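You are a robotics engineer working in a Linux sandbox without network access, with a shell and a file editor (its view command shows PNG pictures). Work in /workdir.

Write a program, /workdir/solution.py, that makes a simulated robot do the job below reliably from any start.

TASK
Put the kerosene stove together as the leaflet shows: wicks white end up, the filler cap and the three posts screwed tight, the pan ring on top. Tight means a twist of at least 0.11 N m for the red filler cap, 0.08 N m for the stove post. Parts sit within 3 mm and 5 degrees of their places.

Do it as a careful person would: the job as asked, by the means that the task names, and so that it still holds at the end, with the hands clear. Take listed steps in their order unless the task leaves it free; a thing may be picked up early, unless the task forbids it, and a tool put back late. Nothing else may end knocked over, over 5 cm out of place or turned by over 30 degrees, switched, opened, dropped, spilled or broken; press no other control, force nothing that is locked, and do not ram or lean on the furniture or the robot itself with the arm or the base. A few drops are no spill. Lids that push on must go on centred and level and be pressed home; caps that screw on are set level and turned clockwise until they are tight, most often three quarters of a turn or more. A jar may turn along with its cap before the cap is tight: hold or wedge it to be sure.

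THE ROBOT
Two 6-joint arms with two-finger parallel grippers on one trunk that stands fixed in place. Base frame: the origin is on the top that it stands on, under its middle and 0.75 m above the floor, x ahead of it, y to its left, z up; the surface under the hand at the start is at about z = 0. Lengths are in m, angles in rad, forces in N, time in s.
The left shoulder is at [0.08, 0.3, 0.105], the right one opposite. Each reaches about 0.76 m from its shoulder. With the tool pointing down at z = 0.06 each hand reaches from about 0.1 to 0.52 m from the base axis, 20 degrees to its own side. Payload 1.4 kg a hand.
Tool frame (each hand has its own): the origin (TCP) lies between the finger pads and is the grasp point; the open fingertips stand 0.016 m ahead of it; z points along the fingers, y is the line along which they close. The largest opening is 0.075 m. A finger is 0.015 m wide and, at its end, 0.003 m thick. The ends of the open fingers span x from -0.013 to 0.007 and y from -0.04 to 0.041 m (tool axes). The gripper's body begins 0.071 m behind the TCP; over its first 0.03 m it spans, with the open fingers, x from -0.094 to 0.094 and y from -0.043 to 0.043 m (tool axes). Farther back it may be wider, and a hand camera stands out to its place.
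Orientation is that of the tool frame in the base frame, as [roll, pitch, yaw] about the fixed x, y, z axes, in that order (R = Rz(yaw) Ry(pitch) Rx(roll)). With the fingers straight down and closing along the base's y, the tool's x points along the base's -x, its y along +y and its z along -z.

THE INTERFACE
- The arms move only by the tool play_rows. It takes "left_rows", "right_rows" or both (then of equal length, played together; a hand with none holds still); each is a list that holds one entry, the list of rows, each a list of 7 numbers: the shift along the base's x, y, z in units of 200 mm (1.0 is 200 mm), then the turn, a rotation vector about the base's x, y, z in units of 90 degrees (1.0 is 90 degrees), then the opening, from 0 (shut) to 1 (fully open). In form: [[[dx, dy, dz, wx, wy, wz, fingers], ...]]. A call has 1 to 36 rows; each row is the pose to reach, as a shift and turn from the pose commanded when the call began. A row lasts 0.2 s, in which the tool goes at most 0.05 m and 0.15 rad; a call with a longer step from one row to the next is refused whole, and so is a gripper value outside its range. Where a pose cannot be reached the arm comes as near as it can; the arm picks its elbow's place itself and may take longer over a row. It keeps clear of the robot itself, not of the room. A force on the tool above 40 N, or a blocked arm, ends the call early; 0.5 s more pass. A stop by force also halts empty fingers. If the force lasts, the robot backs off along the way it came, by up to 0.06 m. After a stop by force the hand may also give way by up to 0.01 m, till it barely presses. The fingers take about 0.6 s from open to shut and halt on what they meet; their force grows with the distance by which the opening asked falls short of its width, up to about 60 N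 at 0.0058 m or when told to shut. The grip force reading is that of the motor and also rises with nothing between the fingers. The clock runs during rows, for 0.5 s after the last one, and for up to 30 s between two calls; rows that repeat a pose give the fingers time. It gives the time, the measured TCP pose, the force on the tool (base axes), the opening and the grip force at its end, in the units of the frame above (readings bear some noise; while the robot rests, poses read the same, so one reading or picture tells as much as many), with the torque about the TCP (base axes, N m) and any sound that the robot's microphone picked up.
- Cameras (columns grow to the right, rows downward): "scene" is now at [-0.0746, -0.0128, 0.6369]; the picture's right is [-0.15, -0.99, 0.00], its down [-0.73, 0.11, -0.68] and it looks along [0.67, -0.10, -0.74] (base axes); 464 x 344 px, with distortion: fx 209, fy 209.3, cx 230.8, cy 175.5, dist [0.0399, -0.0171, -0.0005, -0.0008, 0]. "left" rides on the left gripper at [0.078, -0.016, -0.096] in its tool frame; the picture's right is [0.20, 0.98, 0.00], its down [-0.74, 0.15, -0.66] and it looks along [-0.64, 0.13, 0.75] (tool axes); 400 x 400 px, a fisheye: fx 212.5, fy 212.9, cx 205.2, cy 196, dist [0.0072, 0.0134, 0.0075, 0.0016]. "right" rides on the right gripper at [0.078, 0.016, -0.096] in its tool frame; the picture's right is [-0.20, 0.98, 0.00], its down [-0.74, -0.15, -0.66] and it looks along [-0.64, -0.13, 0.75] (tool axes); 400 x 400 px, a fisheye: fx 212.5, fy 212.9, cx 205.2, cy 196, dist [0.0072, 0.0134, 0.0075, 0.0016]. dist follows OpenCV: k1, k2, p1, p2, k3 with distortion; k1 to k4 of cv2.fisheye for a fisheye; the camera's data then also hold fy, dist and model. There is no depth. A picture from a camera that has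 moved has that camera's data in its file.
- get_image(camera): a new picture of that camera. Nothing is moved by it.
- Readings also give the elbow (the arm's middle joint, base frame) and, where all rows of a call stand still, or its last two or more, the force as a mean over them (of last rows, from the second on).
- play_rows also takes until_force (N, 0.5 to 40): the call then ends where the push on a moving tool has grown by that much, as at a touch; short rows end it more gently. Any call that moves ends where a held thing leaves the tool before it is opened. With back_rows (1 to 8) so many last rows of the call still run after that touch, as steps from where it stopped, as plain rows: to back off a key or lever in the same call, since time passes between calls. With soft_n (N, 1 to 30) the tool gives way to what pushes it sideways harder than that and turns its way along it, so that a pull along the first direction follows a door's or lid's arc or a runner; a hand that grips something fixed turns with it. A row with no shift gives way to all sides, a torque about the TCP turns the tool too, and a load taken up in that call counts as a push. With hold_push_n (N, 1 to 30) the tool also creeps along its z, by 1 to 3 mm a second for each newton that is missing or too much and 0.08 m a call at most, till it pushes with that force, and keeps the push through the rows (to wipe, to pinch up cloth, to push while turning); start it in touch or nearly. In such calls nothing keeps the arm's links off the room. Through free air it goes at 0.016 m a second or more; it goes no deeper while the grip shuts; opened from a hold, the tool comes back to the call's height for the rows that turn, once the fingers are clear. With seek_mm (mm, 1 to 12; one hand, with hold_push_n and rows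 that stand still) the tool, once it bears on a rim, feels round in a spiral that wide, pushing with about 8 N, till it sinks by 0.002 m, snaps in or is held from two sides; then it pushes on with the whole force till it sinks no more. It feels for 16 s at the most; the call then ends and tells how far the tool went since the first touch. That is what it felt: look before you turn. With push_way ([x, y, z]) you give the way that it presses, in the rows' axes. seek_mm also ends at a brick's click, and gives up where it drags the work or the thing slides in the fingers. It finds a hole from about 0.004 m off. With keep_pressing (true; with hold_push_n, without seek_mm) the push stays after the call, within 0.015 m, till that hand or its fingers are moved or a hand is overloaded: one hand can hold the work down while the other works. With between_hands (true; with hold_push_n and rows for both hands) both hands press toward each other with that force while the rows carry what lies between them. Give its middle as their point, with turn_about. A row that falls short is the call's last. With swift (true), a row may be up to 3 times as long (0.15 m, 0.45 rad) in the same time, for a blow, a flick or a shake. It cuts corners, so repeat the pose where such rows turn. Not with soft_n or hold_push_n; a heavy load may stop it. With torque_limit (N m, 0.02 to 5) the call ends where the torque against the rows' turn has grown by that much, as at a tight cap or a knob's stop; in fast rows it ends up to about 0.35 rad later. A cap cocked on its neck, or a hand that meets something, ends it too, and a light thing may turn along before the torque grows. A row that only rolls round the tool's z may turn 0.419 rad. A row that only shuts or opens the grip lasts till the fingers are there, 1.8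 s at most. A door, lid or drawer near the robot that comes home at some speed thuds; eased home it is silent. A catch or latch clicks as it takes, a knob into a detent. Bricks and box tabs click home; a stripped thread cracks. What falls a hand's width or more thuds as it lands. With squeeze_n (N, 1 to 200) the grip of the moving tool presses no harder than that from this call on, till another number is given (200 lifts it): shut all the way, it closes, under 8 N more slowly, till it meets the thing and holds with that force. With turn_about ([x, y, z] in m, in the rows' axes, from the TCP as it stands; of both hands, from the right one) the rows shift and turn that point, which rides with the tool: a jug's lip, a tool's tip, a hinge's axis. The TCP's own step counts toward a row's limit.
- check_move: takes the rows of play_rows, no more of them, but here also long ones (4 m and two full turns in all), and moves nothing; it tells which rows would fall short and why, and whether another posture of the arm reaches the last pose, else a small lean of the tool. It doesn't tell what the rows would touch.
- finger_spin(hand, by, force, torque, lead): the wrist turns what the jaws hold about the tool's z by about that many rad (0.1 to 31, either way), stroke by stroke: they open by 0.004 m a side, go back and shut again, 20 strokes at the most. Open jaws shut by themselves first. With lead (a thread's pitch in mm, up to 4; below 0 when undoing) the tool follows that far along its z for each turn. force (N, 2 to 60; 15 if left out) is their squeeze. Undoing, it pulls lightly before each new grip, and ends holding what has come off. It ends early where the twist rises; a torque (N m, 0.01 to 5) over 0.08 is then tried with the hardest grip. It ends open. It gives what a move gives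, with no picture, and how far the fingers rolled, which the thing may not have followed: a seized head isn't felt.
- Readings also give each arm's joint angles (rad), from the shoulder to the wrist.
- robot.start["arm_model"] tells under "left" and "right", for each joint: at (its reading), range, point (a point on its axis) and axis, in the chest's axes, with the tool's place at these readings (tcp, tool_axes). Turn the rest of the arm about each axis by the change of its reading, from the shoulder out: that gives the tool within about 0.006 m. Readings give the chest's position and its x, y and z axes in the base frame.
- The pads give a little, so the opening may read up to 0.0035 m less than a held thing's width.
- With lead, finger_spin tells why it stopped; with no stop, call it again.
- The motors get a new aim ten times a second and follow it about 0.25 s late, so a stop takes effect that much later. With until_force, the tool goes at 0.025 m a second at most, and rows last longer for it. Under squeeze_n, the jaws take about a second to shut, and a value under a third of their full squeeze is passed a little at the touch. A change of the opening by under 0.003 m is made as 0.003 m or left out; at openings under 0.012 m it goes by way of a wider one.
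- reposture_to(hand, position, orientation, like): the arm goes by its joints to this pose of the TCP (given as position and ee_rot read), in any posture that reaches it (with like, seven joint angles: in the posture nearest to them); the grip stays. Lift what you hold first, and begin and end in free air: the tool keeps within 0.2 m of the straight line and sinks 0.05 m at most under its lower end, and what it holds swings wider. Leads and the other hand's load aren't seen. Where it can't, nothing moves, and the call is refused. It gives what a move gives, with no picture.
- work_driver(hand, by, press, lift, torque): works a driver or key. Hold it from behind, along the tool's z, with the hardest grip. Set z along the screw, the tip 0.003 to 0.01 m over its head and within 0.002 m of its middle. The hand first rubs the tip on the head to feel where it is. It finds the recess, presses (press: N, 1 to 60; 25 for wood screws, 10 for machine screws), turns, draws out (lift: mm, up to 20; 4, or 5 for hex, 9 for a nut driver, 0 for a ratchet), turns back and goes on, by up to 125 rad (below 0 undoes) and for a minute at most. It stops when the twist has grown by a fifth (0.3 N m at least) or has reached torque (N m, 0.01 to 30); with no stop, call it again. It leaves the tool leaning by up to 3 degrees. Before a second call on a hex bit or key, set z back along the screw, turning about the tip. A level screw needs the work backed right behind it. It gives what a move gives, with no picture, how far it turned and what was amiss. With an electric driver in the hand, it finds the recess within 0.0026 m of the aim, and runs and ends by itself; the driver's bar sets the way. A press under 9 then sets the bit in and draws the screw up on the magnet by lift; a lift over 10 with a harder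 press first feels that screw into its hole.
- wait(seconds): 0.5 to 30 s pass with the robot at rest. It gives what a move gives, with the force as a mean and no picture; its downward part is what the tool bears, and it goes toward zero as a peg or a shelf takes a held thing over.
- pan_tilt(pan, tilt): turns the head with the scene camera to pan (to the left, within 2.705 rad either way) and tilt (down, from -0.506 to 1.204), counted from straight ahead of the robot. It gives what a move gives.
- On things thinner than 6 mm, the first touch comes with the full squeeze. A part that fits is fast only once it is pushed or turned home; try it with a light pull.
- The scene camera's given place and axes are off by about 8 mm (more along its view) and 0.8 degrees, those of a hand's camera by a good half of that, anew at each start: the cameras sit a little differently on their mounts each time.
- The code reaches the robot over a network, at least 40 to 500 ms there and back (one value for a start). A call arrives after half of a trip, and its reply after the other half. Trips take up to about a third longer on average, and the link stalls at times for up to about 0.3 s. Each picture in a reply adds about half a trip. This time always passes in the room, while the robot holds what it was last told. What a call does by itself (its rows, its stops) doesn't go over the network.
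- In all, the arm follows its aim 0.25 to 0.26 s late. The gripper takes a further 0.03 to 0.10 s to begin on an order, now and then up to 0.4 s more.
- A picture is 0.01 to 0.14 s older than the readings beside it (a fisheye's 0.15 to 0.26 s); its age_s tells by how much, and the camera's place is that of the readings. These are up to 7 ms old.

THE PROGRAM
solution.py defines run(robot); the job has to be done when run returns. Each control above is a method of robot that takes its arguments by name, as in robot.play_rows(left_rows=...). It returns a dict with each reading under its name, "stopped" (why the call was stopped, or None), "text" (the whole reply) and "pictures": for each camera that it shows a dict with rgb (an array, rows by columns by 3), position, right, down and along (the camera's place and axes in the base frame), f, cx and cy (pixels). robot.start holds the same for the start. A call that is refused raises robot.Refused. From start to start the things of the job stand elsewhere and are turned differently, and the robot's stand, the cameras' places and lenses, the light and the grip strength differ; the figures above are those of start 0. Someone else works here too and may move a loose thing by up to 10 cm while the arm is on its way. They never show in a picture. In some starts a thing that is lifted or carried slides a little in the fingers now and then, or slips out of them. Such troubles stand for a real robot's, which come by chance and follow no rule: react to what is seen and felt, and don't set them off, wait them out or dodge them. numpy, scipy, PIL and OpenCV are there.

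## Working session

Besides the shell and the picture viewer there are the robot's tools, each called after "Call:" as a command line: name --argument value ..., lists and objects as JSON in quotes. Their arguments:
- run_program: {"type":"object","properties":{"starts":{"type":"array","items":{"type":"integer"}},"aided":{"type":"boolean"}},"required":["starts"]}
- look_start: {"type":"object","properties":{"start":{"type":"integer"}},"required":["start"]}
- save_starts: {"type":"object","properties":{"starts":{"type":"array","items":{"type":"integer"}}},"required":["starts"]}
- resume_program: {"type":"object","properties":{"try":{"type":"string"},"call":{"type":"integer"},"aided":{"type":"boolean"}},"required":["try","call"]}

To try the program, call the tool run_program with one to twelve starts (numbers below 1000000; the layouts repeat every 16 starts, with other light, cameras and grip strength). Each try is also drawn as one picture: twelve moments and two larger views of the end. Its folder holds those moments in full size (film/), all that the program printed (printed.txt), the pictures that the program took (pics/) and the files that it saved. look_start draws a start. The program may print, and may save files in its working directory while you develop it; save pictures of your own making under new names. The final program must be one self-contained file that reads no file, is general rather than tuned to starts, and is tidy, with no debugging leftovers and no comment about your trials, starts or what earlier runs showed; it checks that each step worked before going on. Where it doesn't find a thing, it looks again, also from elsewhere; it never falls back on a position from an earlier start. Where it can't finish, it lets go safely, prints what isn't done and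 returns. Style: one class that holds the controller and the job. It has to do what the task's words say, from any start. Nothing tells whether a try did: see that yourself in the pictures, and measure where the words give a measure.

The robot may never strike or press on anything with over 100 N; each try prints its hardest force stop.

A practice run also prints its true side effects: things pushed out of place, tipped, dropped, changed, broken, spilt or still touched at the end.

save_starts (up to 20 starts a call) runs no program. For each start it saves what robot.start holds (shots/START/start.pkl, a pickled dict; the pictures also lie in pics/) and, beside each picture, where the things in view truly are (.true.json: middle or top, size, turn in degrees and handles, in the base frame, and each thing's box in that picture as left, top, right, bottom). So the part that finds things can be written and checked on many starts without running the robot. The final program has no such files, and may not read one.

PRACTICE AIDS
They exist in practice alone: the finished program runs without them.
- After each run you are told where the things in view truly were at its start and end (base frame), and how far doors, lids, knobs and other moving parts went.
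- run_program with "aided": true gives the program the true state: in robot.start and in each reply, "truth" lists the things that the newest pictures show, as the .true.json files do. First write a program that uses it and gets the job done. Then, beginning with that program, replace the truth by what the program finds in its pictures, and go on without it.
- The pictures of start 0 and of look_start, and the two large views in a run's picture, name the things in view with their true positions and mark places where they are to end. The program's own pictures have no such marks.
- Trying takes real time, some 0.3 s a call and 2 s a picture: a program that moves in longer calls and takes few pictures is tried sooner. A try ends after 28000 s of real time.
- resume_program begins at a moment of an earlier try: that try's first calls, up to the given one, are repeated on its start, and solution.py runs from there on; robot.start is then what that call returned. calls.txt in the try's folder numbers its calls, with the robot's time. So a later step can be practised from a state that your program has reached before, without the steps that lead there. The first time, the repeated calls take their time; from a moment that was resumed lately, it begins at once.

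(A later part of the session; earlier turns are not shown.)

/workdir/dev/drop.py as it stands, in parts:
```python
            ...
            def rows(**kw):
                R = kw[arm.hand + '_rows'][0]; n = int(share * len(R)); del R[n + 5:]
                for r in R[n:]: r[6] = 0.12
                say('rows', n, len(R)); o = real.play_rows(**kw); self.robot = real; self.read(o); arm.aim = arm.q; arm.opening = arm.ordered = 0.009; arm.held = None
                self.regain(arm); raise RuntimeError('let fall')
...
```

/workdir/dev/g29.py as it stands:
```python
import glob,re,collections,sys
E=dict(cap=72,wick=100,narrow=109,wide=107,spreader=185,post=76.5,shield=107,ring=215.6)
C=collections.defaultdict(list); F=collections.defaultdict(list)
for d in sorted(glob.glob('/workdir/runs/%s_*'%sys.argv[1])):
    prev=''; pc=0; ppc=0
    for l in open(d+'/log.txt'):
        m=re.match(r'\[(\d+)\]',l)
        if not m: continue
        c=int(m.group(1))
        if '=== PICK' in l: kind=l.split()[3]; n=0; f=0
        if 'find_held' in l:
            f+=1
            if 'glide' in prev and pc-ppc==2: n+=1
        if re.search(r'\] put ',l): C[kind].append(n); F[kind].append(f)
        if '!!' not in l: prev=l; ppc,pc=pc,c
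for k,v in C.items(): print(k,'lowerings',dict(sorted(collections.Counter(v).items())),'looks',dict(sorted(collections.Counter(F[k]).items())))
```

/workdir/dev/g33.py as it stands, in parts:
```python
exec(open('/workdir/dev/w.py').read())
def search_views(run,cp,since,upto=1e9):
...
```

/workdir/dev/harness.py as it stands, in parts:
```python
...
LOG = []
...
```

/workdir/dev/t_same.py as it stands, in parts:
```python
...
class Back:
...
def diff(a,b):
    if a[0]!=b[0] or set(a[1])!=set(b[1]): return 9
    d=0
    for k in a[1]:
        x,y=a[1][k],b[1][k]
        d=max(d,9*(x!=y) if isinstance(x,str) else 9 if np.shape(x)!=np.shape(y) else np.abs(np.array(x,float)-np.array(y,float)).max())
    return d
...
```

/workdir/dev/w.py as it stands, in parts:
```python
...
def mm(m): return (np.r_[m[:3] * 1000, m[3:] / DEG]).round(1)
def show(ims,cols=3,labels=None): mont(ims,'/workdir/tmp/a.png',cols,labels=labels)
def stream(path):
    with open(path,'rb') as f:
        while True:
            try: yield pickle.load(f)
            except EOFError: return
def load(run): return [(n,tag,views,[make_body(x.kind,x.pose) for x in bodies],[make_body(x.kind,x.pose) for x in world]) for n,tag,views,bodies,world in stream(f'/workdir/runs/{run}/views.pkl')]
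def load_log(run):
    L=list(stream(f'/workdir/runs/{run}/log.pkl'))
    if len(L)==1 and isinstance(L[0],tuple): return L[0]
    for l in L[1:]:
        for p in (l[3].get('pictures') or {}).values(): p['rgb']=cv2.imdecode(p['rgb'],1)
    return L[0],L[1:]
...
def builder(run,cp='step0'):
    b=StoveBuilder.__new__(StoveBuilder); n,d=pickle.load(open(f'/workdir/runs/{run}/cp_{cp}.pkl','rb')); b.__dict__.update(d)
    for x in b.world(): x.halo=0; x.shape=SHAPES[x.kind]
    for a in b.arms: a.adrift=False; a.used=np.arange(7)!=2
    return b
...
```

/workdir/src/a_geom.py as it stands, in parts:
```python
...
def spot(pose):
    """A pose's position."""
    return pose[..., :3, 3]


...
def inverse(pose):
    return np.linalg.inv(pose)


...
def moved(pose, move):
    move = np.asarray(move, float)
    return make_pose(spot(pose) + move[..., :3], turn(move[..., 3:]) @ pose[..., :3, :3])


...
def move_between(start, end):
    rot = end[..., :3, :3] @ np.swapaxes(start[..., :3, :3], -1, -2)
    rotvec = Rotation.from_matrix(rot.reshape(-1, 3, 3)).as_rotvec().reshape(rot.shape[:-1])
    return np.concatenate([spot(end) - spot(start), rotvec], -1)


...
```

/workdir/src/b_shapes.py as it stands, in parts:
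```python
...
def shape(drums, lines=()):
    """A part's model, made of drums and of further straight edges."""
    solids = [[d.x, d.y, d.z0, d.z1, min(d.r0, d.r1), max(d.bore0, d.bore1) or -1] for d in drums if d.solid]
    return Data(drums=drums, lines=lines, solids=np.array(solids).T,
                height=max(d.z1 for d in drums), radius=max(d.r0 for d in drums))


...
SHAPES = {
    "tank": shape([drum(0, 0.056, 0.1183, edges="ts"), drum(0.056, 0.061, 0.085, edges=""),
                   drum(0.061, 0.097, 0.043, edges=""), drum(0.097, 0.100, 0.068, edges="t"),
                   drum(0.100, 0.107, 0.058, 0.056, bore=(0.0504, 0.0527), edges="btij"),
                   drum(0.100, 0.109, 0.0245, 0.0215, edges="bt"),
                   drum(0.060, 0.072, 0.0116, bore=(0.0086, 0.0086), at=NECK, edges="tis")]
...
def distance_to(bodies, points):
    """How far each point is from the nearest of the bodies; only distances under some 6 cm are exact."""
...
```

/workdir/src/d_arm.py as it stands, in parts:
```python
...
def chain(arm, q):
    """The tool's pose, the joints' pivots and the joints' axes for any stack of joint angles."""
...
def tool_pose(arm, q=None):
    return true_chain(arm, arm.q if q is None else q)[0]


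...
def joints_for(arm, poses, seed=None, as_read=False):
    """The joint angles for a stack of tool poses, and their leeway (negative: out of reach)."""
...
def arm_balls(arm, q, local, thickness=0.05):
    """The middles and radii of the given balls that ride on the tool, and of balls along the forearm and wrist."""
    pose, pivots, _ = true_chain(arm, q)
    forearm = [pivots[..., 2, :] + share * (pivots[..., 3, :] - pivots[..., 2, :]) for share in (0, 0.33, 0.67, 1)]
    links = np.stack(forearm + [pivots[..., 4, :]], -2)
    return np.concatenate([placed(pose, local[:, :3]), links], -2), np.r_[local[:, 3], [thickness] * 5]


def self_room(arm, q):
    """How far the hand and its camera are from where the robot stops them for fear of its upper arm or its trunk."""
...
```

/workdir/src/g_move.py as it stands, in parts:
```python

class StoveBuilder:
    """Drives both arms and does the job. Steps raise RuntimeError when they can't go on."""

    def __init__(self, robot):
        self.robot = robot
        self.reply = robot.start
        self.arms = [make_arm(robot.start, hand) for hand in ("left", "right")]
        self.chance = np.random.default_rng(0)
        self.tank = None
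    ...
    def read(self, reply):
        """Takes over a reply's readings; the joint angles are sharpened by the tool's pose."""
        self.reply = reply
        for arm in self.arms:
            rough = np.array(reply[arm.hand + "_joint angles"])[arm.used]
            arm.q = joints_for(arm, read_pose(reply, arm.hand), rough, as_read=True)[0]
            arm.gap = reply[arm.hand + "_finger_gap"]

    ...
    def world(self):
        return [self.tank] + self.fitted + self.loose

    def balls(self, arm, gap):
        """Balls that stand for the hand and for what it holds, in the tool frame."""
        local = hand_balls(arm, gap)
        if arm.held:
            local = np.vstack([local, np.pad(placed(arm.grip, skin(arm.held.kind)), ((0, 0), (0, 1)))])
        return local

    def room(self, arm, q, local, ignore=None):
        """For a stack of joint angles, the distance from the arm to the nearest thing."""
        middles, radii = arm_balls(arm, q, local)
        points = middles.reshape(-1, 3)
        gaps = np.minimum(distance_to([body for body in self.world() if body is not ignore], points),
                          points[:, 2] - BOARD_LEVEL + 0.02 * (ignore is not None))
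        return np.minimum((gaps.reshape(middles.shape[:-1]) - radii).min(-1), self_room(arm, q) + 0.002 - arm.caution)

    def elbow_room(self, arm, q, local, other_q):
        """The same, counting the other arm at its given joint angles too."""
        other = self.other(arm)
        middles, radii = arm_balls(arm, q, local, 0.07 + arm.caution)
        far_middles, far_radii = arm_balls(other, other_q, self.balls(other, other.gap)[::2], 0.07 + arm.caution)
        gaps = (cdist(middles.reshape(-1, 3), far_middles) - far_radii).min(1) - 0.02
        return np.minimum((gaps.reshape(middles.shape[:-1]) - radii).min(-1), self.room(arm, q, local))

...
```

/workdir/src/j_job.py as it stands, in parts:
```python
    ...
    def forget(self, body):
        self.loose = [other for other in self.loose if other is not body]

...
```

```bash
cd /workdir && cat > dev/g38.py <<'EOF'
exec(open('/workdir/dev/w.py').read())
run='026_start101'; b=builder(run,'step12'); S=stream(f'/workdir/runs/{run}/log.pkl'); next(S); LOG={n:(name,kw,o) for n,name,kw,o in S if 420<n<600}
arm=b.arms[1]
V=[v for v in stream(f'/workdir/runs/{run}/views.pkl') if 424<v[0]<560]
b.read(LOG[428][2]); post=[x for x in b.loose if x.kind=='post'][0]; b.forget(post); arm.held=post; arm.grip=inverse(tool_pose(arm))@V[0][3][0].pose
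b.read(LOG[430][2]); P0=chain(arm,arm.q)[0]; rows=np.array(LOG[432][1]['right_rows'][0]); print(len(rows))
poses=moved(P0,rows[:,:6]*np.repeat([.2,np.pi/2],3)); q=arm.q; local=b.balls(arm,arm.gap)
for i,p in enumerate(poses):
    q=joints_for(arm,p,q,as_read=True)[0]; qq=q-arm.droop; f=inverse(b.tank.pose)@tool_pose(arm,qq)@arm.grip
    print(i,mm(move_between(np.eye(4),f))[:5],'r %.0f'%(1000*np.hypot(*spot(f)[:2])),'room %.1f'%(1000*b.room(arm,qq,local)),'self %.1f'%(1000*self_room(arm,qq)),'elbow %.1f'%(1000*b.elbow_room(arm,qq,local,b.arms[0].q)))
for n in (429,432,434,437): o=LOG[n][2]; print(n,o['right_ft_force'],o['right_moment'])
ims=[]
for n in (433,435,436,492,493,506):
    p=list(LOG[n][2]['pictures'].values())[0]; ims.append(cv2.imdecode(p['rgb'],1))
show(ims,3)
EOF
python3 dev/g38.py 2>&1 | tail -50 | cut -c1-200
```

```text
36
0 [164.   -2.   45.7   0.2  -0.2] r 164 room 23.0 self 254.0 elbow 23.0
1 [166.5   3.2  55.6   0.2  -2. ] r 167 room 24.5 self 256.4 elbow 24.5
2 [169.   11.5  73.3   0.4  -4.8] r 169 room 26.0 self 259.3 elbow 26.0
3 [171.5  24.9 103.7   0.8  -9.3] r 173 room 36.7 self 263.7 elbow 36.7
4 [171.3  40.3 141.    1.8 -14.4] r 176 room 58.7 self 267.8 elbow 58.7
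5 [168.9  54.2 178.9   3.  -19.3] r 177 room 69.7 self 271.2 elbow 69.7
6 [164.9  66.  217.6   4.  -24.2] r 178 room 82.4 self 274.4 elbow 82.4
7 [158.8  75.9 256.9   5.1 -29.1] r 176 room 102.7 self 276.3 elbow 95.3
8 [150.9  83.5 296.2   6.4 -33.7] r 172 room 271.3 self 277.3 elbow 100.3
9 [140.2  89.5 335.5   7.8 -38.2] r 166 room 272.2 self 278.2 elbow 106.6
10 [127.2  93.4 374.6   9.5 -42.6] r 158 room 273.0 self 279.0 elbow 114.0
11 [112.1  95.  413.1  11.3 -46.8] r 147 room 273.7 self 279.7 elbow 118.4
12 [ 94.8  94.3 450.7  13.3 -50.8] r 134 room 274.3 self 280.3 elbow 117.7
13 [ 75.3  91.3 486.9  15.6 -54.6] r 118 room 274.7 self 280.7 elbow 119.5
14 [ 53.8  85.9 521.   18.1 -58. ] r 101 room 274.1 self 280.1 elbow 123.5
15 [ 30.4  78.  551.1  20.8 -60.6] r 84 room 272.0 self 278.0 elbow 129.0
16 [  5.   67.7 577.9  23.9 -62.7] r 68 room 268.8 self 274.8 elbow 136.2
17 [-23.   54.4 603.7  27.7 -64.4] r 59 room 265.5 self 271.5 elbow 145.7
18 [-44.3  46.2 590.   31.4 -59.7] r 64 room 257.3 self 263.3 elbow 138.9
19 [-43.8  45.  551.7  31.3 -53.3] r 63 room 250.2 self 256.2 elbow 123.4
20 [-36.3  44.5 506.9  29.5 -47.1] r 57 room 244.6 self 250.6 elbow 106.4
21 [-28.3  42.  461.4  26.8 -41.5] r 51 room 240.0 self 246.0 elbow 91.5
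22 [-22.2  37.  416.4  23.9 -36.3] r 43 room 235.3 self 241.3 elbow 79.5
23 [-18.3  29.4 371.9  20.9 -31.2] r 35 room 228.3 self 234.3 elbow 67.8
24 [-15.9  19.1 328.4  17.7 -26.4] r 25 room 219.0 self 225.0 elbow 61.7
25 [-16.7   6.5 285.8  14.7 -21.6] r 18 room 97.8 self 213.3 elbow 49.4
26 [-18.6  -8.8 244.5  11.5 -17. ] r 21 room 44.6 self 199.6 elbow 40.1
27 [-23.4 -26.3 204.6   8.4 -12.4] r 35 room 18.9 self 183.9 elbow 18.9
28 [-29.8 -46.2 166.4   5.2  -7.8] r 55 room 2.1 self 166.5 elbow 2.1
29 [-37.2 -65.2 134.5   2.4  -3.9] r 75 room 22.1 self 149.9 elbow 22.1
30 [-43.5 -79.7 112.6   0.4  -1.1] r 91 room 20.1 self 137.3 elbow 20.1
31 [-47.7 -88.7  99.9  -0.8   0.6] r 101 room 23.4 self 129.6 elbow 23.4
32 [-49.2 -91.8  95.7  -1.2   1.2] r 104 room 19.8 self 126.9 elbow 19.8
33 [-49.2 -91.8  95.7  -1.2   1.2] r 104 room 19.8 self 126.9 elbow 19.8
34 [-49.2 -91.8  95.7  -1.2   1.2] r 104 room 19.8 self 126.9 elbow 19.8
35 [-48.7 -81.1  99.1   0.1   1. ] r 95 room 19.3 self 132.9 elbow 19.3
429 [-2.2, -0.7, -2.8] [0.01, -0.04, -0.05]
432 [-0.8, -0.5, 1.5] [0.16, -0.02, 0.01]
434 [1.0, 0.4, 6.4] [0.15, 0.02, 0.05]
437 [-1.0, 0.4, 3.3] [0.23, -0.03, 0.04]
```

View /workdir/tmp/a.png

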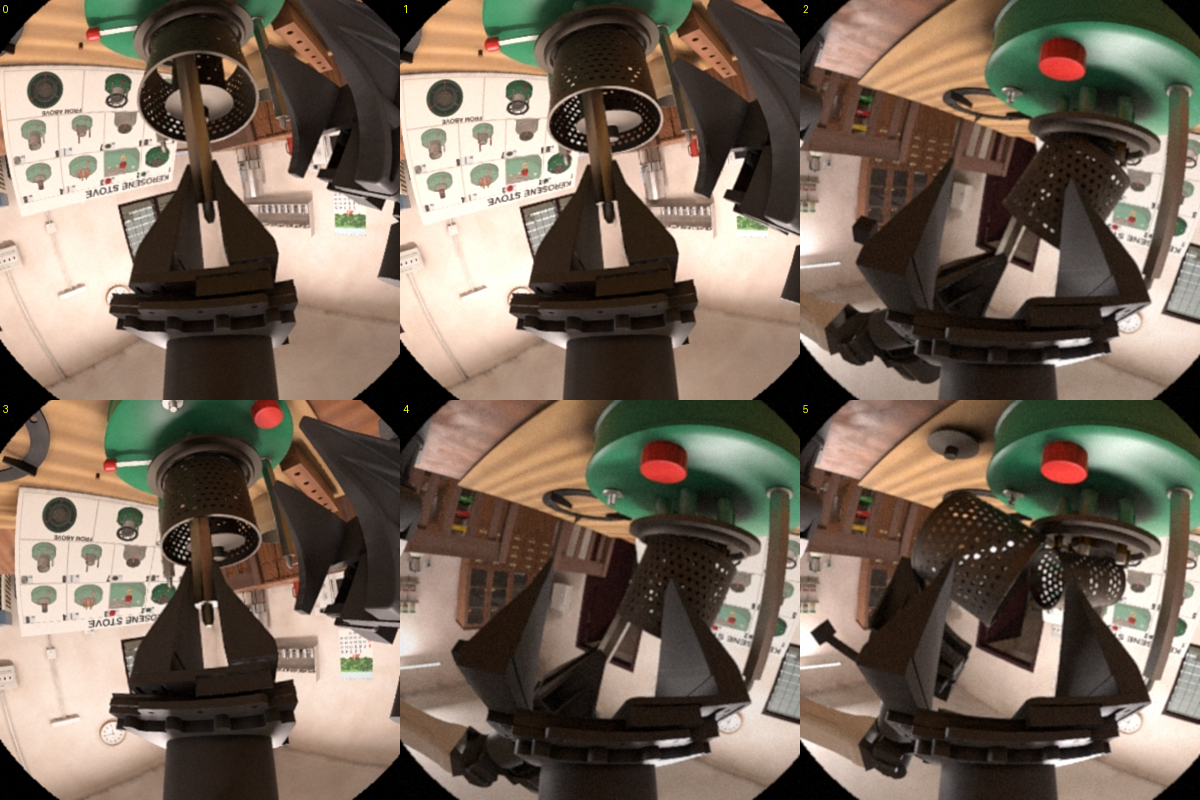

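```bash
cd /workdir && grep -B22 -A9 "lost its grip" runs/026_start104/log.txt | cut -c1-205; echo ======; n=$(grep -n "won't go on" runs/026_start109/log.txt | cut -d: -f1); sed -n "$((n-52)),$((n+40))p" runs/026_start109/log.txt | grep -v "stroke calls" | sed "s/calls . cpu [0-9.]* //; s/array//g; s/, '', '')//" | cut -c1-175
```

```text
[56] stroke calls 2 cpu 0.0 (True, 59, '', 209, 'gap', 0.0291, array([-0.1, -0.3,  5.9, -0.1,  0.1]), 't', 158.1)
[58] stroke calls 2 cpu 0.0 (True, 60, '', 269, 'gap', 0.0291, array([-0.4,  0. ,  5.7, -0. ,  0.1]), 't', 165.9)
[60] stroke calls 2 cpu 0.0 (True, 60, '', 329, 'gap', 0.0283, array([-0.1,  0.1,  5.5, -0.1,  0.2]), 't', 174.2)
[62] stroke calls 2 cpu 0.0 (True, 60, '', 388, 'gap', 0.0294, array([-0.4, -0.5,  4.8, -0.2,  0. ]), 't', 181.8)
[64] stroke calls 2 cpu 0.0 (True, 60, '', 448, 'gap', 0.0291, array([-0.7,  0.1,  4.9, -0.1,  0.2]), 't', 189.7)
[66] stroke calls 2 cpu 0.0 (True, 60, '', 508, 'gap', 0.0291, array([-0.1, -0.5,  4.9,  0.2, -0. ]), 't', 197.4)
[68] stroke calls 2 cpu 0.0 (True, 59, '', 567, 'gap', 0.0291, array([-0.6,  0.2,  3.4, -0.1,  0.1]), 't', 205.0)
[70] stroke calls 2 cpu 0.0 (True, 60, '', 627, 'gap', 0.0289, array([-0.9,  0.1,  3.9, -0.1,  0.3]), 't', 212.8)
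[72] stroke calls 2 cpu 0.0 (True, 59, '', 687, 'gap', 0.0294, array([-0.4, -0.2,  3.1, -0.3,  0.3]), 't', 220.7)
[74] stroke calls 2 cpu 0.0 (True, 60, '', 746, 'gap', 0.0286, array([-0.5,  0.1,  3.5,  0. , -0. ]), 't', 228.5)
[76] stroke calls 2 cpu 0.0 (True, 60, '', 806, 'gap', 0.0294, array([-0.3,  0. ,  3. , -0.2,  0.1]), 't', 236.1)
[78] stroke calls 2 cpu 0.0 (True, 60, '', 866, 'gap', 0.0291, array([-0.1, -0.4,  2.9,  0. , -0. ]), 't', 243.5)
[80] stroke calls 2 cpu 0.0 (True, 60, '', 925, 'gap', 0.0291, array([ 0.3, -0.4,  3.2,  0.2,  0.1]), 't', 250.9)
[82] stroke calls 2 cpu 0.0 (True, 59, '', 985, 'gap', 0.0289, array([-0.6,  0.1,  2.3, -0.2,  0.3]), 't', 258.5)
[84] stroke calls 2 cpu 0.0 (True, 59, '', 1044, 'gap', 0.0291, array([-0.2, -0.2,  2.2,  0. ,  0.1]), 't', 266.3)
[86] stroke calls 2 cpu 0.0 (True, 60, 'F', 1104, 'gap', 0.0289, array([-0.3, -0.1,  1.6, -0.1,  0.1]), 't', 276.9)
[88] stroke calls 2 cpu 0.0 (True, 59, 'F', 1163, 'gap', 0.0286, array([ 0.2, -0.4,  1.8, -0.1,  0. ]), 't', 288.1)
[90] stroke calls 2 cpu 0.0 (True, 59, 'F', 1222, 'gap', 0.0289, array([-0.2, -0.2,  1.2, -0. ,  0.2]), 't', 299.3)
[92]   !! play_rows {'stopped': 'stopped in row 6 (right hand): the torque grew by the amount asked; the commanded pose is now the measured one', 'stopped in row 6 (right hand)': 'the torque grew by the am
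[92] stroke calls 2 cpu 0.0 (False, 8, 'F', 1230, 'gap', 0.0283, array([ 0.4, -0. ,  1.2, -0.3, -0. ]), 't', 305.6)
[94] stroke calls 2 cpu 0.0 (True, 59, 'X', 1290, 'gap', 0.0276, array([ 5.4, -3.8,  1.7, -0.9, -1.9]), 't', 313.6)
[96]   !! play_rows {'stopped': 'stopped in row 18 (right hand): the held thing left the tool; the commanded pose is now the measured one', 'stopped in row 18 (right hand)': 'the held thing left the tool; 
[96] PRINT the right hand has lost its grip on the filler cap
[97] set_fingers calls 1 cpu 0.0 ('right', 'gap', 0.0377, 0.1)
[98] lift calls 1 cpu 0.0 ('right', 0.04, 'z', 0.137)
[99] travel calls 1 cpu 0.1 ('right', array([-0.2,  0.2, -2.5]), 't', 331.6)
[101] find_stove calls 3 cpu 0.3 (array([319.4, -55.5,   9. ,   0. ,  -0. ,  -1.3]), 'reg 200/245 309/377')
[101] === PICK cap right score -1.10 pitch 32 az -1 0 sweep 60 [-97.    0.   67.5] t 331.6
[102] travel calls 1 cpu 0.1 ('right', array([-2.8, -0.9, -2.9]), 't', 337.5)
[104] glide calls 1 cpu 0.0 ('right', True, array([-1.1,  0.5,  0.1, -0.1,  0.6, -0.2]))
[104] settle calls 0 cpu 0.0 [-1.1  0.5  2.1 -0.1  0.6 -0.2]
[105] set_fingers calls 1 cpu 0.0 ('right', 'gap', 0.0286, 30.9)
======
[296] === PICK spreader right score 1.71 pitch 34 az 20 50 sweep 0 [ -89.1 -164.4   -0. ] t 702.9
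[297] travel ('right', ([1.9, 2. , 3.2]), 't', 710.0)
[299] glide ('right', True, ([ 0.6,  0.9,  0.6,  0.2,  0.4, -0.1]))
[299] settle [ 0.5  1.   2.5  0.2  0.4 -0.1]
[300] set_fingers ('right', 'gap', 0.0147, 32.6)
[300] picked cert 0.64 [ -90.4 -164.9   -0.4   -0.     0.    20.4] gap 0.0147  
[301] lift ('right', 0.045, 'z', 0.081)
[302] travel ('left', ([ 1.4, -1.3, -6.8]), 't', 721.8)
[304] travel ('right', ([ 0.8, -1.3, -2.3]), 't', 726.5)
[306] glide ('right', True, ([-0.1,  0. , -1.4, -0.4,  0.6,  0. ]))
[308] find_held ('reg 475/528 506/573 478/556 405/462', [(54, 63), (44, 44)], 'at', ([  2.4,   1.1, 193.8,  -0.2,   0.1,  49.9]), 'pinch', ([-1.7,  0.6, 25.8])
[311] settle [ 0.   0.  -0.9 -1.3  1.9 -1.1]
[313] find_held ('reg 452/551 390/457', [(53, 63), (41, 45)], 'at', ([ -1.7,  -2. , 192.9,   0.1,   1. ,  49.1]), 'pinch', ([-1.3,  0.6, 25.5])
[313] settle [-0.2 -0.5  0.  -1.2  1.7 -0.9]
[315] glide ('right', True, ([ 0.5,  0.3,  1.9,  0.2, -0. , -0.1]))
[317] find_held ('reg 457/530 361/413', [(56, 63), (43, 44)], 'at', ([  1.2,   0.9, 177.1,   0.3,  -0.7,  49.8]), 'pinch', ([-1.6,  0.6, 25.5])
[317] put calls 16 cpu 3.7 ('t', 743.6)
[318] set_fingers ('right', 'gap', 0.0237, 0.1)
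[319] lift ('right', 0.04, 'z', 0.255)
[321] SEAT spreader reg 352/408 451/515 cert 0.68 [ 1.1  0.7 -1.2 -0.1 -0.2 -0. ]  mine [323.8   3.1  -0.3] t 750.0 
[321] checkpoint step10
[321] === PICK post right score 0.97 pitch 35 az 58 40 sweep 60 [167.2 -80.7   0. ] t 750.0
[322] travel ('right', ([0.7, 0.6, 0.7]), 't', 756.9)
[324] glide ('right', True, ([ 1.1,  1.2, -1.2, -0.4,  0. ,  0.2]))
[324] settle [ 1.1  1.2  0.8 -0.4  0.   0.2]
[325] set_fingers ('right', 'gap', 0.0141, 30.8)
[325] picked cert 0.65 [166.9 -80.5  -0.2   0.    0.   57.9] gap 0.0141  
[326] lift ('right', 0.045, 'z', 0.182)
[327] travel ('left', ([ 0.8, -1.6, -0.9]), 't', 770.3)
[329] travel ('right', ([-0.4,  0.4,  2.3]), 't', 774.5)
[331] glide ('right', True, ([-0.4,  1.1, -7.8, -0.5,  1.1,  0. ]))
[333] find_held ('reg 330/393 218/263 264/346 322/382', [(84, 99), (137, 143)], 'at', ([89.5, -2.4, 78.2,  0.1,  1.2, 39. ]), 'pinch', ([ -0.4,   0.5, 126.4])
[336] settle [ 0.4  0.1  0.7  0.1  1.3 -1.5]
[338] find_held ('reg 244/317 335/392', [(76, 91), (140, 145)], 'at', ([90.6,  0.5, 82.3,  0.8,  0.6, 38.8]), 'pinch', ([ -0.8,   0.7, 126.7])
[338] settle [ 0.5  0.4 -0.   0.1  1.4 -1.2]
[340] glide ('right', True, ([-1.2, -0.9,  9.2,  0.8, -0.8,  0.2]))
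[342] find_held ('reg 261/343 328/383', [(55, 72), (142, 143)], 'at', ([90.5, -0.4, 75.2,  0.6, -0.9, 39.3]), 'pinch', ([ -0.5,   0.7, 127. ])
[343] glide ('right', True, ([-0.6, -2.1, -1.1,  0.2,  0.2, -0.6]))
[345] find_held ('reg 261/334 329/399', [(73, 101), (134, 145)], 'at', ([88.6, -0.5, 86.6,  0.3, -0. , 40.3]), 'pinch', ([  0. ,   0.6, 126.5])
[346] settle [ 0.5 -0.3  0.4 -0.3  0.9  0.3]
[348] glide ('right', True, ([-1. , -1. ,  9.3,  0.7, -0.5,  0.3]))
[350] find_held ('reg 272/344 317/383', [(57, 70), (133, 140)], 'at', ([89.9, -1. , 75.8,  0.4, -0.7, 39.3]), 'pinch', ([ -0.8,   0.8, 126.7])
[351] glide ('right', True, ([ 0.1, -1.2, -0. , -0.1,  0.2, -0.5]))
[353] find_held ('reg 255/329 331/399', [(78, 106), (141, 144)], 'at', ([89.7, -0.1, 87. ,  0. ,  0.1, 40.7]), 'pinch', ([ -0.5,   0.7, 127. ])
[355] settle [ 0.3  0.2  0.3 -0.9  1.   0.6]
[357] glide ('right', True, ([-0.7,  0.2,  9.2,  0.5, -0.7,  0.4]))
[359] find_held ('reg 276/343 320/383', [(56, 71), (139, 141)], 'at', ([90.2, -1.9, 75.5,  0.1, -0.5, 39.3]), 'pinch', ([ -0.7,   0.7, 126.8])
[360] glide ('right', True, ([ 0.2, -1.2,  0.4,  0.1, -0.1, -0.4]))
[362] find_held ('reg 225/291 333/399', [(78, 100), (139, 145)], 'at', ([91.7,  0.1, 87.5, -0.2, -0.1, 40. ]), 'pinch', ([ -0.1,   0.5, 126.5])
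[363] settle [ 0.5 -0.3  0.3 -0.7  1.2 -0.6]
[365] glide ('right', True, ([-0.7, -1.2,  9.1,  0.5, -0.5, -0.5]))
[367] find_held ('reg 260/342 322/383', [(53, 65), (141, 146)], 'at', ([90.8,  2.4, 75.7,  0.5, -0.7, 40.3]), 'pinch', ([ -0.5,   0.6, 126.7])
[367] PRINT the post won't go on
[368] lift ('right', 0.029, 'z', 0.246)
[369] travel ('left', ([-1.5, -1.4,  0.5]), 't', 848.0)
[370] travel ('right', ([ 1. , -0.2,  2.2]), 't', 852.2)
[372] find_stove (([323.5,   2.6,   9. ,   0. ,   0. ,  -0.1]), 'reg 262/309 225/269')
[373] travel ('left', ([ 1.1,  2.6, -1.1]), 't', 858.6)
[375] travel ('right', ([-2.1, -1.9, -0.6]), 't', 863.5)
[377] glide ('right', True, ([ 1.1,  0.6, -5.3, -0.3,  0.6, -0.3]))
[379] find_held ('reg 311/364 230/291 261/347 312/370', [(63, 77), (111, 129)], 'at', ([87.1, -4.5, 82.2, -0.3,  0.8, 38.9]), 'pinch', ([  0.6,   0.4, 126.3])
[380] settle [ 0.2 -0.5  1.2 -0.   1.2 -1.9]
[382] find_held ('reg 250/326 311/372', [(62, 73), (113, 131)], 'at', ([88.6, -0.4, 83.5,  0.5,  0.3, 38.3]), 'pinch', ([  0.6,   0.4, 126.3])
[382] settle [ 0.  -0.3 -0.  -0.2  1.2 -1.7]
[384] glide ('right', True, ([ 0.7, -1. ,  2.4,  0. , -0.2, -0.2]))
[386] find_held ('reg 251/354 306/355', [(43, 52), (113, 131)], 'at', ([89.8, -1. , 68.7, -0. , -0.2, 40.1]), 'pinch', ([  0.3,   0.4, 126.3])
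[386] put calls 14 cpu 5.0 ('t', 878.8)
[387] travel ('left', ([ 1.1, -1.3,  3.2]), 't', 885.9)
[436]   !! play_rows {'stopped': 'stopped in row 10 (right hand): the torque grew by the amount asked; the commanded pose is now the measured one', 'stopped in row 10 (right h
```

```bash
cd /workdir && grep -A24 "lost its grip" runs/026_start104/log.txt | tail -15 | sed "s/calls . cpu [0-9.]* //; s/array//g" | cut -c1-150; echo =====; grep -B9 -A24 "lost its grip" runs/026_start109/log.txt | sed "s/calls . cpu [0-9.]* //; s/array//g" | cut -c1-150; cat dev/g12.py | cut -c1-250; python3 dev/g29.py 026 2>&1 | tail -14 | cut -c1-200
```

```text
[105] picked cert 0.66 [-104.1    2.4   64.5    0.    -0.    -0. ] gap 0.0286  
[107]   !! play_rows {'stopped': 'stopped in row 5 (right hand): the torque grew by the amount asked; the commanded pose is now the measured one', 'st
[107] stroke (False, 0, 'F', 1352, 'gap', 0.0291, ([-2.2,  1.4, -0.2, -0.4,  0.5]), 't', 347.4)
[109] stroke (True, 59, 'X', 1411, 'gap', 0.0286, ([ 6.7, -3.9,  2.9, -0.6, -2.3]), 't', 355.2)
[111]   !! play_rows {'stopped': 'stopped in row 6 (right hand): the torque grew by the amount asked; the commanded pose is now the measured one', 'st
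[111] stroke (False, 2, 'F', 1414, 'gap', 0.0291, ([ 0.3,  1.6,  2.1,  0.1, -0.9]), 't', 360.4)
[113] stroke (True, 59, 'X', 1472, 'gap', 0.0286, ([ 4.3, -2.4,  1.8, -0.2, -1.4]), 't', 368.7)
[115] stroke (True, 59, 'X', 1531, 'gap', 0.0286, ([-0.4,  0.4,  1.5,  0. , -0.2]), 't', 377.3)
[116] set_fingers ('right', 'gap', 0.0387, 0.1)
[117] lift ('right', 0.04, 'z', 0.128)
[119] SEAT cap reg 201/245 311/409 cert 0.72 [ 0.6 -0.1  0.4 -0.3 -0.3 -0. ]  mine [317.9 -54.1  -1. ] t 381.3 
[119] checkpoint step1
[119] === PICK wick left score 1.83 pitch 30 az -20 -60 sweep 0 [-59.1 253.1  27. ] t 381.3
[120] travel ('left', ([-0.1,  0.2,  2.9]), 't', 386.6)
[122] glide ('left', True, ([-0.3,  0.6, -1.7,  0.1,  0.4,  0.1]))
=====
[587] stroke (True, 120, '', 539, 'gap', 0.0141, ([ 0.3,  3.5,  6.7,  0.1, -0.5]), 't', 1545.2)
[589] stroke (True, 120, '', 660, 'gap', 0.0144, ([ 1.5,  3.9,  5.5,  0.3, -0.5]), 't', 1555.7)
[591] stroke (True, 120, '', 780, 'gap', 0.0144, ([ 0.2,  2.8,  4.6, -0.2, -0.3]), 't', 1566.3)
[593] stroke (True, 120, '', 899, 'gap', 0.0144, ([ 0.8,  4.4,  5.2,  0.3, -0.3]), 't', 1576.8)
[595] stroke (True, 120, '', 1020, 'gap', 0.0141, ([ 2.6,  3.5,  5.4,  0.4, -0.6]), 't', 1587.7)
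[597] stroke (True, 120, '', 1139, 'gap', 0.0144, ([ 2.2,  4.3,  4.8,  0.6, -0.5]), 't', 1598.2)
[599] stroke (True, 120, '', 1260, 'gap', 0.0144, ([ 2.5,  4.3,  3.4,  0.4, -0.4]), 't', 1608.8)
[601] stroke (True, 120, '', 1380, 'gap', 0.0141, ([-0.1,  3.5,  3.6, -0. , -0.3]), 't', 1619.2)
[603] stroke (True, 121, 'F', 1500, 'gap', 0.015, ([ 7. ,  3.5,  4.4,  1. , -1.3]), 't', 1633.1)
[605] PRINT the right hand has lost its grip on the post
[606] set_fingers ('right', 'gap', 0.0279, 0.0)
[607] lift ('right', 0.04, 'z', 0.266)
[608] travel ('right', ([ 4.6, -1.2, -1.9]), 't', 1653.1)
[610] find_stove (([323.4,   2.7,   9. ,   0. ,   0. ,  -0.3]), 'reg 368/433 255/305')
[610] === PICK post right score 0.99 pitch 50 az 40 40 sweep 120 [-45.  -77.9  68.8] t 1653.1
[611] travel ('right', ([-0.5,  0.6,  3.5]), 't', 1659.6)
[613] glide ('right', True, ([ 0.5,  1.9,  2.1,  0.4, -0.2,  0.1]))
[614] settle [-0.   1.   1.5 -0.5 -0.3  0.8]
[615] set_fingers ('right', 'gap', 0.0144, 29.5)
[615] picked cert 0.59 [-45.8 -77.3  69.2   0.    0.   29.5] gap 0.0144  
[617]   !! play_rows {'stopped': 'stopped in row 5 (right hand): the torque grew by the amount asked; the commanded pose is now the measured one', 'st
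[617] stroke (False, 1, 'F', 1563, 'gap', 0.0156, ([ 0.9,  1.5, -1.7, -0.2, -0.1]), 't', 1673.0)
[619] stroke (True, 23, 'X', 1586, 'gap', 0.0144, ([ 3.2,  5.1,  5.4,  1.3, -0.4]), 't', 1680.1)
[621] stroke (True, 23, 'X', 1610, 'gap', 0.0144, ([ 1.8,  4. ,  3.7,  0.8, -0.1]), 't', 1687.5)
[622] set_fingers ('right', 'gap', 0.0273, 0.1)
[623] lift ('right', 0.04, 'z', 0.244)
[625] SEAT post reg 369/432 442/536 cert 0.60 [  0.4   0.    0.1   0.1  -0.1 -15.8]  mine [324.2   3.6  -0.5] t 1692.0 
[625] checkpoint step13
[625] === PICK shield left score 0.79 pitch 50 az 10 -20 sweep 0 [ 64.9 319.7   0. ] t 1692.0
[626] travel ('left', ([ 3. , -0.6,  4.7]), 't', 1700.6)
[627] picked cert 0.14 [ 64.1 312.6  -2.1  -0.   -0.   10.5] gap 0.0219  
[627] PRINT the heat shield isn't where it was
[628] set_fingers ('left', 'gap', 0.0219, 0.1)
[629] lift ('left', 0.04, 'z', 0.179)
import sys,re,glob
for f in sorted(glob.glob(f'/workdir/runs/{sys.argv[1]}*/log.txt')):
    outs=[]
    for l in open(f,errors='ignore'):
        if 'PICK cap' in l or 'PICK post' in l: w=l.split(); outs.append([w[3][0]+w[4][0]+w[w.index('sweep')+1]])
        m=re.search(r" stroke .*\((True|False), (-?\d+), '([FX])', (\d+)",l)
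        if m: outs[-1].append(f"{'x'*(m[3]=='X')}{m[2]}{'' if m[1]=='True' else '!(%s)'%m[4]}")
    print(f.split('/')[-2][9:],' | '.join(' '.join(o) for o in outs))
cap lowerings {2: 12} looks {3: 12}
wick lowerings {2: 71, 3: 1} looks {2: 17, 3: 29, 4: 13, 5: 12, 8: 1}
narrow lowerings {2: 12} looks {2: 5, 3: 7}
wide lowerings {2: 12} looks {2: 2, 3: 7, 4: 2, 5: 1}
spreader lowerings {2: 12} looks {2: 2, 3: 10}
post lowerings {2: 30, 3: 2, 4: 2, 5: 1, 7: 1} looks {2: 7, 3: 20, 4: 2, 5: 2, 6: 1, 10: 2, 12: 1, 18: 1}
shield lowerings {1: 1, 2: 10} looks {2: 1, 3: 9, 4: 1}
ring lowerings {2: 11} looks {3: 10, 5: 1}
```

```bash
cd /workdir && cat old/src_026/[a-z]_*.py > old/prog_026.py && cat > dev/g39.py <<'EOF'
# g39.py PROGRAM RUN...: plays runs back and saves each travel problem with the path that was taken
import sys,os,copy,pickle
src=open('/workdir/dev/t_same.py').read(); exec(src[:src.index('out=[]')])
for run in sys.argv[2:]:
    G={}; exec(compile(open(sys.argv[1]).read(),'p','exec'),G); B=G['StoveBuilder']; R=Back(run); OUT=[]; G['print']=lambda *a:None
    travel,follow=B.travel,B.follow
    def tr(b,arm,goal):
        OUT.append(dict(run=run,call=len(R.calls),state=copy.deepcopy({k:v for k,v in b.__dict__.items() if k not in('robot','reply')}),hand=arm.hand,goal=goal)); travel(b,arm,goal)
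        OUT[-1]['miss']=G['move_between'](goal,G['tool_pose'](arm))
    def fo(b,arm,path,pace,*a,**k):
        if pace==1.5: OUT[-1]['path']=path
        return follow(b,arm,path,pace,*a,**k)
    B.travel,B.follow=tr,fo
    try: G['run'](R)
    except End: pass
    pickle.dump(OUT,open(f'/workdir/tmp/trav_{run}.pkl','wb')); print(run,len(OUT),R.same,len(R.L),flush=True)
EOF
export OMP_NUM_THREADS=1 OPENBLAS_NUM_THREADS=1; (python3 dev/g39.py old/prog_026.py 026_start10{0,1,2,3,4,5} > tmp/o1.txt 2>&1 &) ; python3 dev/g39.py old/prog_026.py 026_start10{6,7,8,9} 026_start11{0,1} > tmp/o2.txt 2>&1; sleep 20; tail -n 7 tmp/o1.txt tmp/o2.txt | cut -c1-200
```

```text
Still running in the background as job /tmp/bash_jobs.1000/9683055dcb31 (pid 14229).
```

```bash
cd /workdir; sleep 120; tail -n 7 tmp/o1.txt tmp/o2.txt | cut -c1-200; ls tmp/trav_* | wc -l; pgrep -af g39
```

```text
==> tmp/o1.txt <==
026_start100 76 611 611
026_start101 109 735 735
026_start102 63 687 687
026_start103 64 639 639
026_start104 68 662 662
026_start105 69 747 747

==> tmp/o2.txt <==
026_start106 64 591 591
026_start107 63 638 638
026_start108 69 603 603
026_start109 75 695 695
026_start110 63 673 673
026_start111 62 562 562
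12
```

```bash
cd /workdir && cat > dev/trav.py <<'EOF'
exec(open('/workdir/dev/w.py').read()); import copy
def problems(pat='*'):
    for f in sorted(glob.glob(f'/workdir/tmp/trav_{pat}.pkl')):
        for p in pickle.load(open(f,'rb')):
            b=StoveBuilder.__new__(StoveBuilder); b.__dict__.update(p['state']); arm=b.arms[p['hand']=='right']
            for x in b.world(): x.shape=SHAPES[x.kind]
            yield p,b,arm
def dense(path,n=10):
    t=np.linspace(0,len(path)-1,n*(len(path)-1)+1); return np.stack([np.interp(t,np.arange(len(path)),a) for a in path.T],1)
def judge(b,arm,path):
    """least room in mm along the path beyond what its ends have (things only), tool path length, top height"""
    q=dense(path); local=b.balls(arm,max(arm.gap,arm.opening)); mid,rad=arm_balls(arm,q,local)
    W=[]
    for x in b.world():
        s=x.shape.solids.copy(); s[5]=-1; W.append(Data(pose=x.pose,shape=Data(solids=s,radius=x.shape.radius,height=x.shape.height)))
    room=(distance_to(W,mid.reshape(-1,3)).reshape(mid.shape[:-1])-rad).min(-1)*1000
    P=spot(tool_pose(arm,q)); s=np.r_[0,np.cumsum(np.linalg.norm(np.diff(P,axis=0),axis=1))]
    return room.min(),min(room[0],room[-1]),s[-1],P[:,2].max()
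EOF
cat > dev/g40.py <<'EOF'
exec(open('/workdir/dev/trav.py').read())
R=[]
for p,b,arm in problems():
    if 'path' in p: R.append((*judge(b,arm,p['path']),p['run'][9:],p['call'],arm.hand,arm.held.kind if arm.held else '',mm(p['miss'])[:3] if 'miss' in p else None,arm.droop.copy()))
print(len(R),'room pct',np.percentile([r[0] for r in R],[0,1,5,25,50]).round(),'length pct',np.percentile([r[2] for r in R],[50,90,99,100]).round(2))
for r in sorted(R,key=lambda r:r[0])[:14]: print('room %.0f ends %.0f len %.2f top %.2f'%r[:4],*r[4:9])
print()
for r in sorted(R,key=lambda r:-r[2])[:10]: print('room %.0f ends %.0f len %.2f top %.2f'%r[:4],*r[4:9])
ok=[r for r in R if r[4]!='101' and r[8] is not None]; M=np.array([r[8] for r in ok]); print('miss lateral',np.percentile(np.hypot(*M[:,:2].T),[50,99,100]),'z',np.percentile(M[:,2],[0,1,50,99,100]))
D=np.array([r[9] for r in ok]); print('droop',D.min(0),D.max(0))
EOF
time python3 dev/g40.py 2>&1 | tail -32 | cut -c1-200
```

```text
845 room pct [-9.  7. 13. 20. 28.] length pct [0.26 0.47 0.7  1.03]
room -9 ends 15 len 1.03 top 0.66 101 431 right post [ 4.   9.5 24.5]
room -5 ends -5 len 0.36 top 0.25 103 511 right  [-0.9 -1.1  2.9]
room -4 ends -4 len 0.35 top 0.25 105 604 right  [-4.2  0.3 -0.2]
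room -4 ends -4 len 0.37 top 0.25 109 527 right  [-3.  -0.7 -0.9]
room -3 ends -3 len 0.31 top 0.25 104 526 right  [-0.7 -1.4  1.1]
room -2 ends -2 len 0.33 top 0.25 100 431 right  [ 2.1 -2.2  0.5]
room -1 ends -1 len 0.33 top 0.25 102 546 left  [0.8 4.4 0.8]
room 5 ends 5 len 0.26 top 0.25 101 619 right  [-0.6 -0.7 -0.1]
room 7 ends 7 len 0.31 top 0.23 107 75 left  [ 1.7 -1.1  2.7]
room 7 ends 10 len 0.38 top 0.34 105 518 right  [-0.4  1.2  2. ]
room 8 ends 12 len 0.47 top 0.40 106 447 right  [-1.2  2.6  7.2]
room 9 ends 9 len 0.30 top 0.18 106 92 left  [0.5 0.2 1.1]
room 9 ends 9 len 0.30 top 0.24 111 75 left  [ 0.7 -0.6  3.5]
room 9 ends 9 len 0.49 top 0.24 105 107 left  [-0.4 -2.   2.9]

room -9 ends 15 len 1.03 top 0.66 101 431 right post [ 4.   9.5 24.5]
room 16 ends 16 len 0.99 top 0.61 107 429 left  [ 1.  -0.8  4.6]
room 29 ends 29 len 0.87 top 0.44 111 542 right ring [-2.2 -0.8 -3.1]
room 21 ends 22 len 0.81 top 0.42 101 639 left  [-1.6  1.2  3.1]
room 23 ends 23 len 0.77 top 0.48 101 429 left  [0.9 2.5 1.8]
room 15 ends 15 len 0.76 top 0.51 102 473 right post [-4.5 -4.3  0.3]
room 29 ends 29 len 0.74 top 0.37 110 645 right ring [-0.1  2.9  0.9]
room 40 ends 40 len 0.73 top 0.41 102 659 right  [-0.3  0.6 -1. ]
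room 18 ends 18 len 0.70 top 0.41 105 114 left wick [ 3.   1.7 -2.3]
room 13 ends 26 len 0.69 top 0.41 109 666 right  [ 0.7 -1.6  1.4]
miss lateral [1.7464 5.878  7.2835] z [-13.5    -8.265   0.4     7.365  10.7  ]
droop [-0.018  -0.0237 -0.0255 -0.0394 -0.0397 -0.0638] [0.0129 0.015  0.0236 0.0207 0.0261 0.0481]
real	0m8.866s
user	0m8.680s
sys	0m0.275s
```

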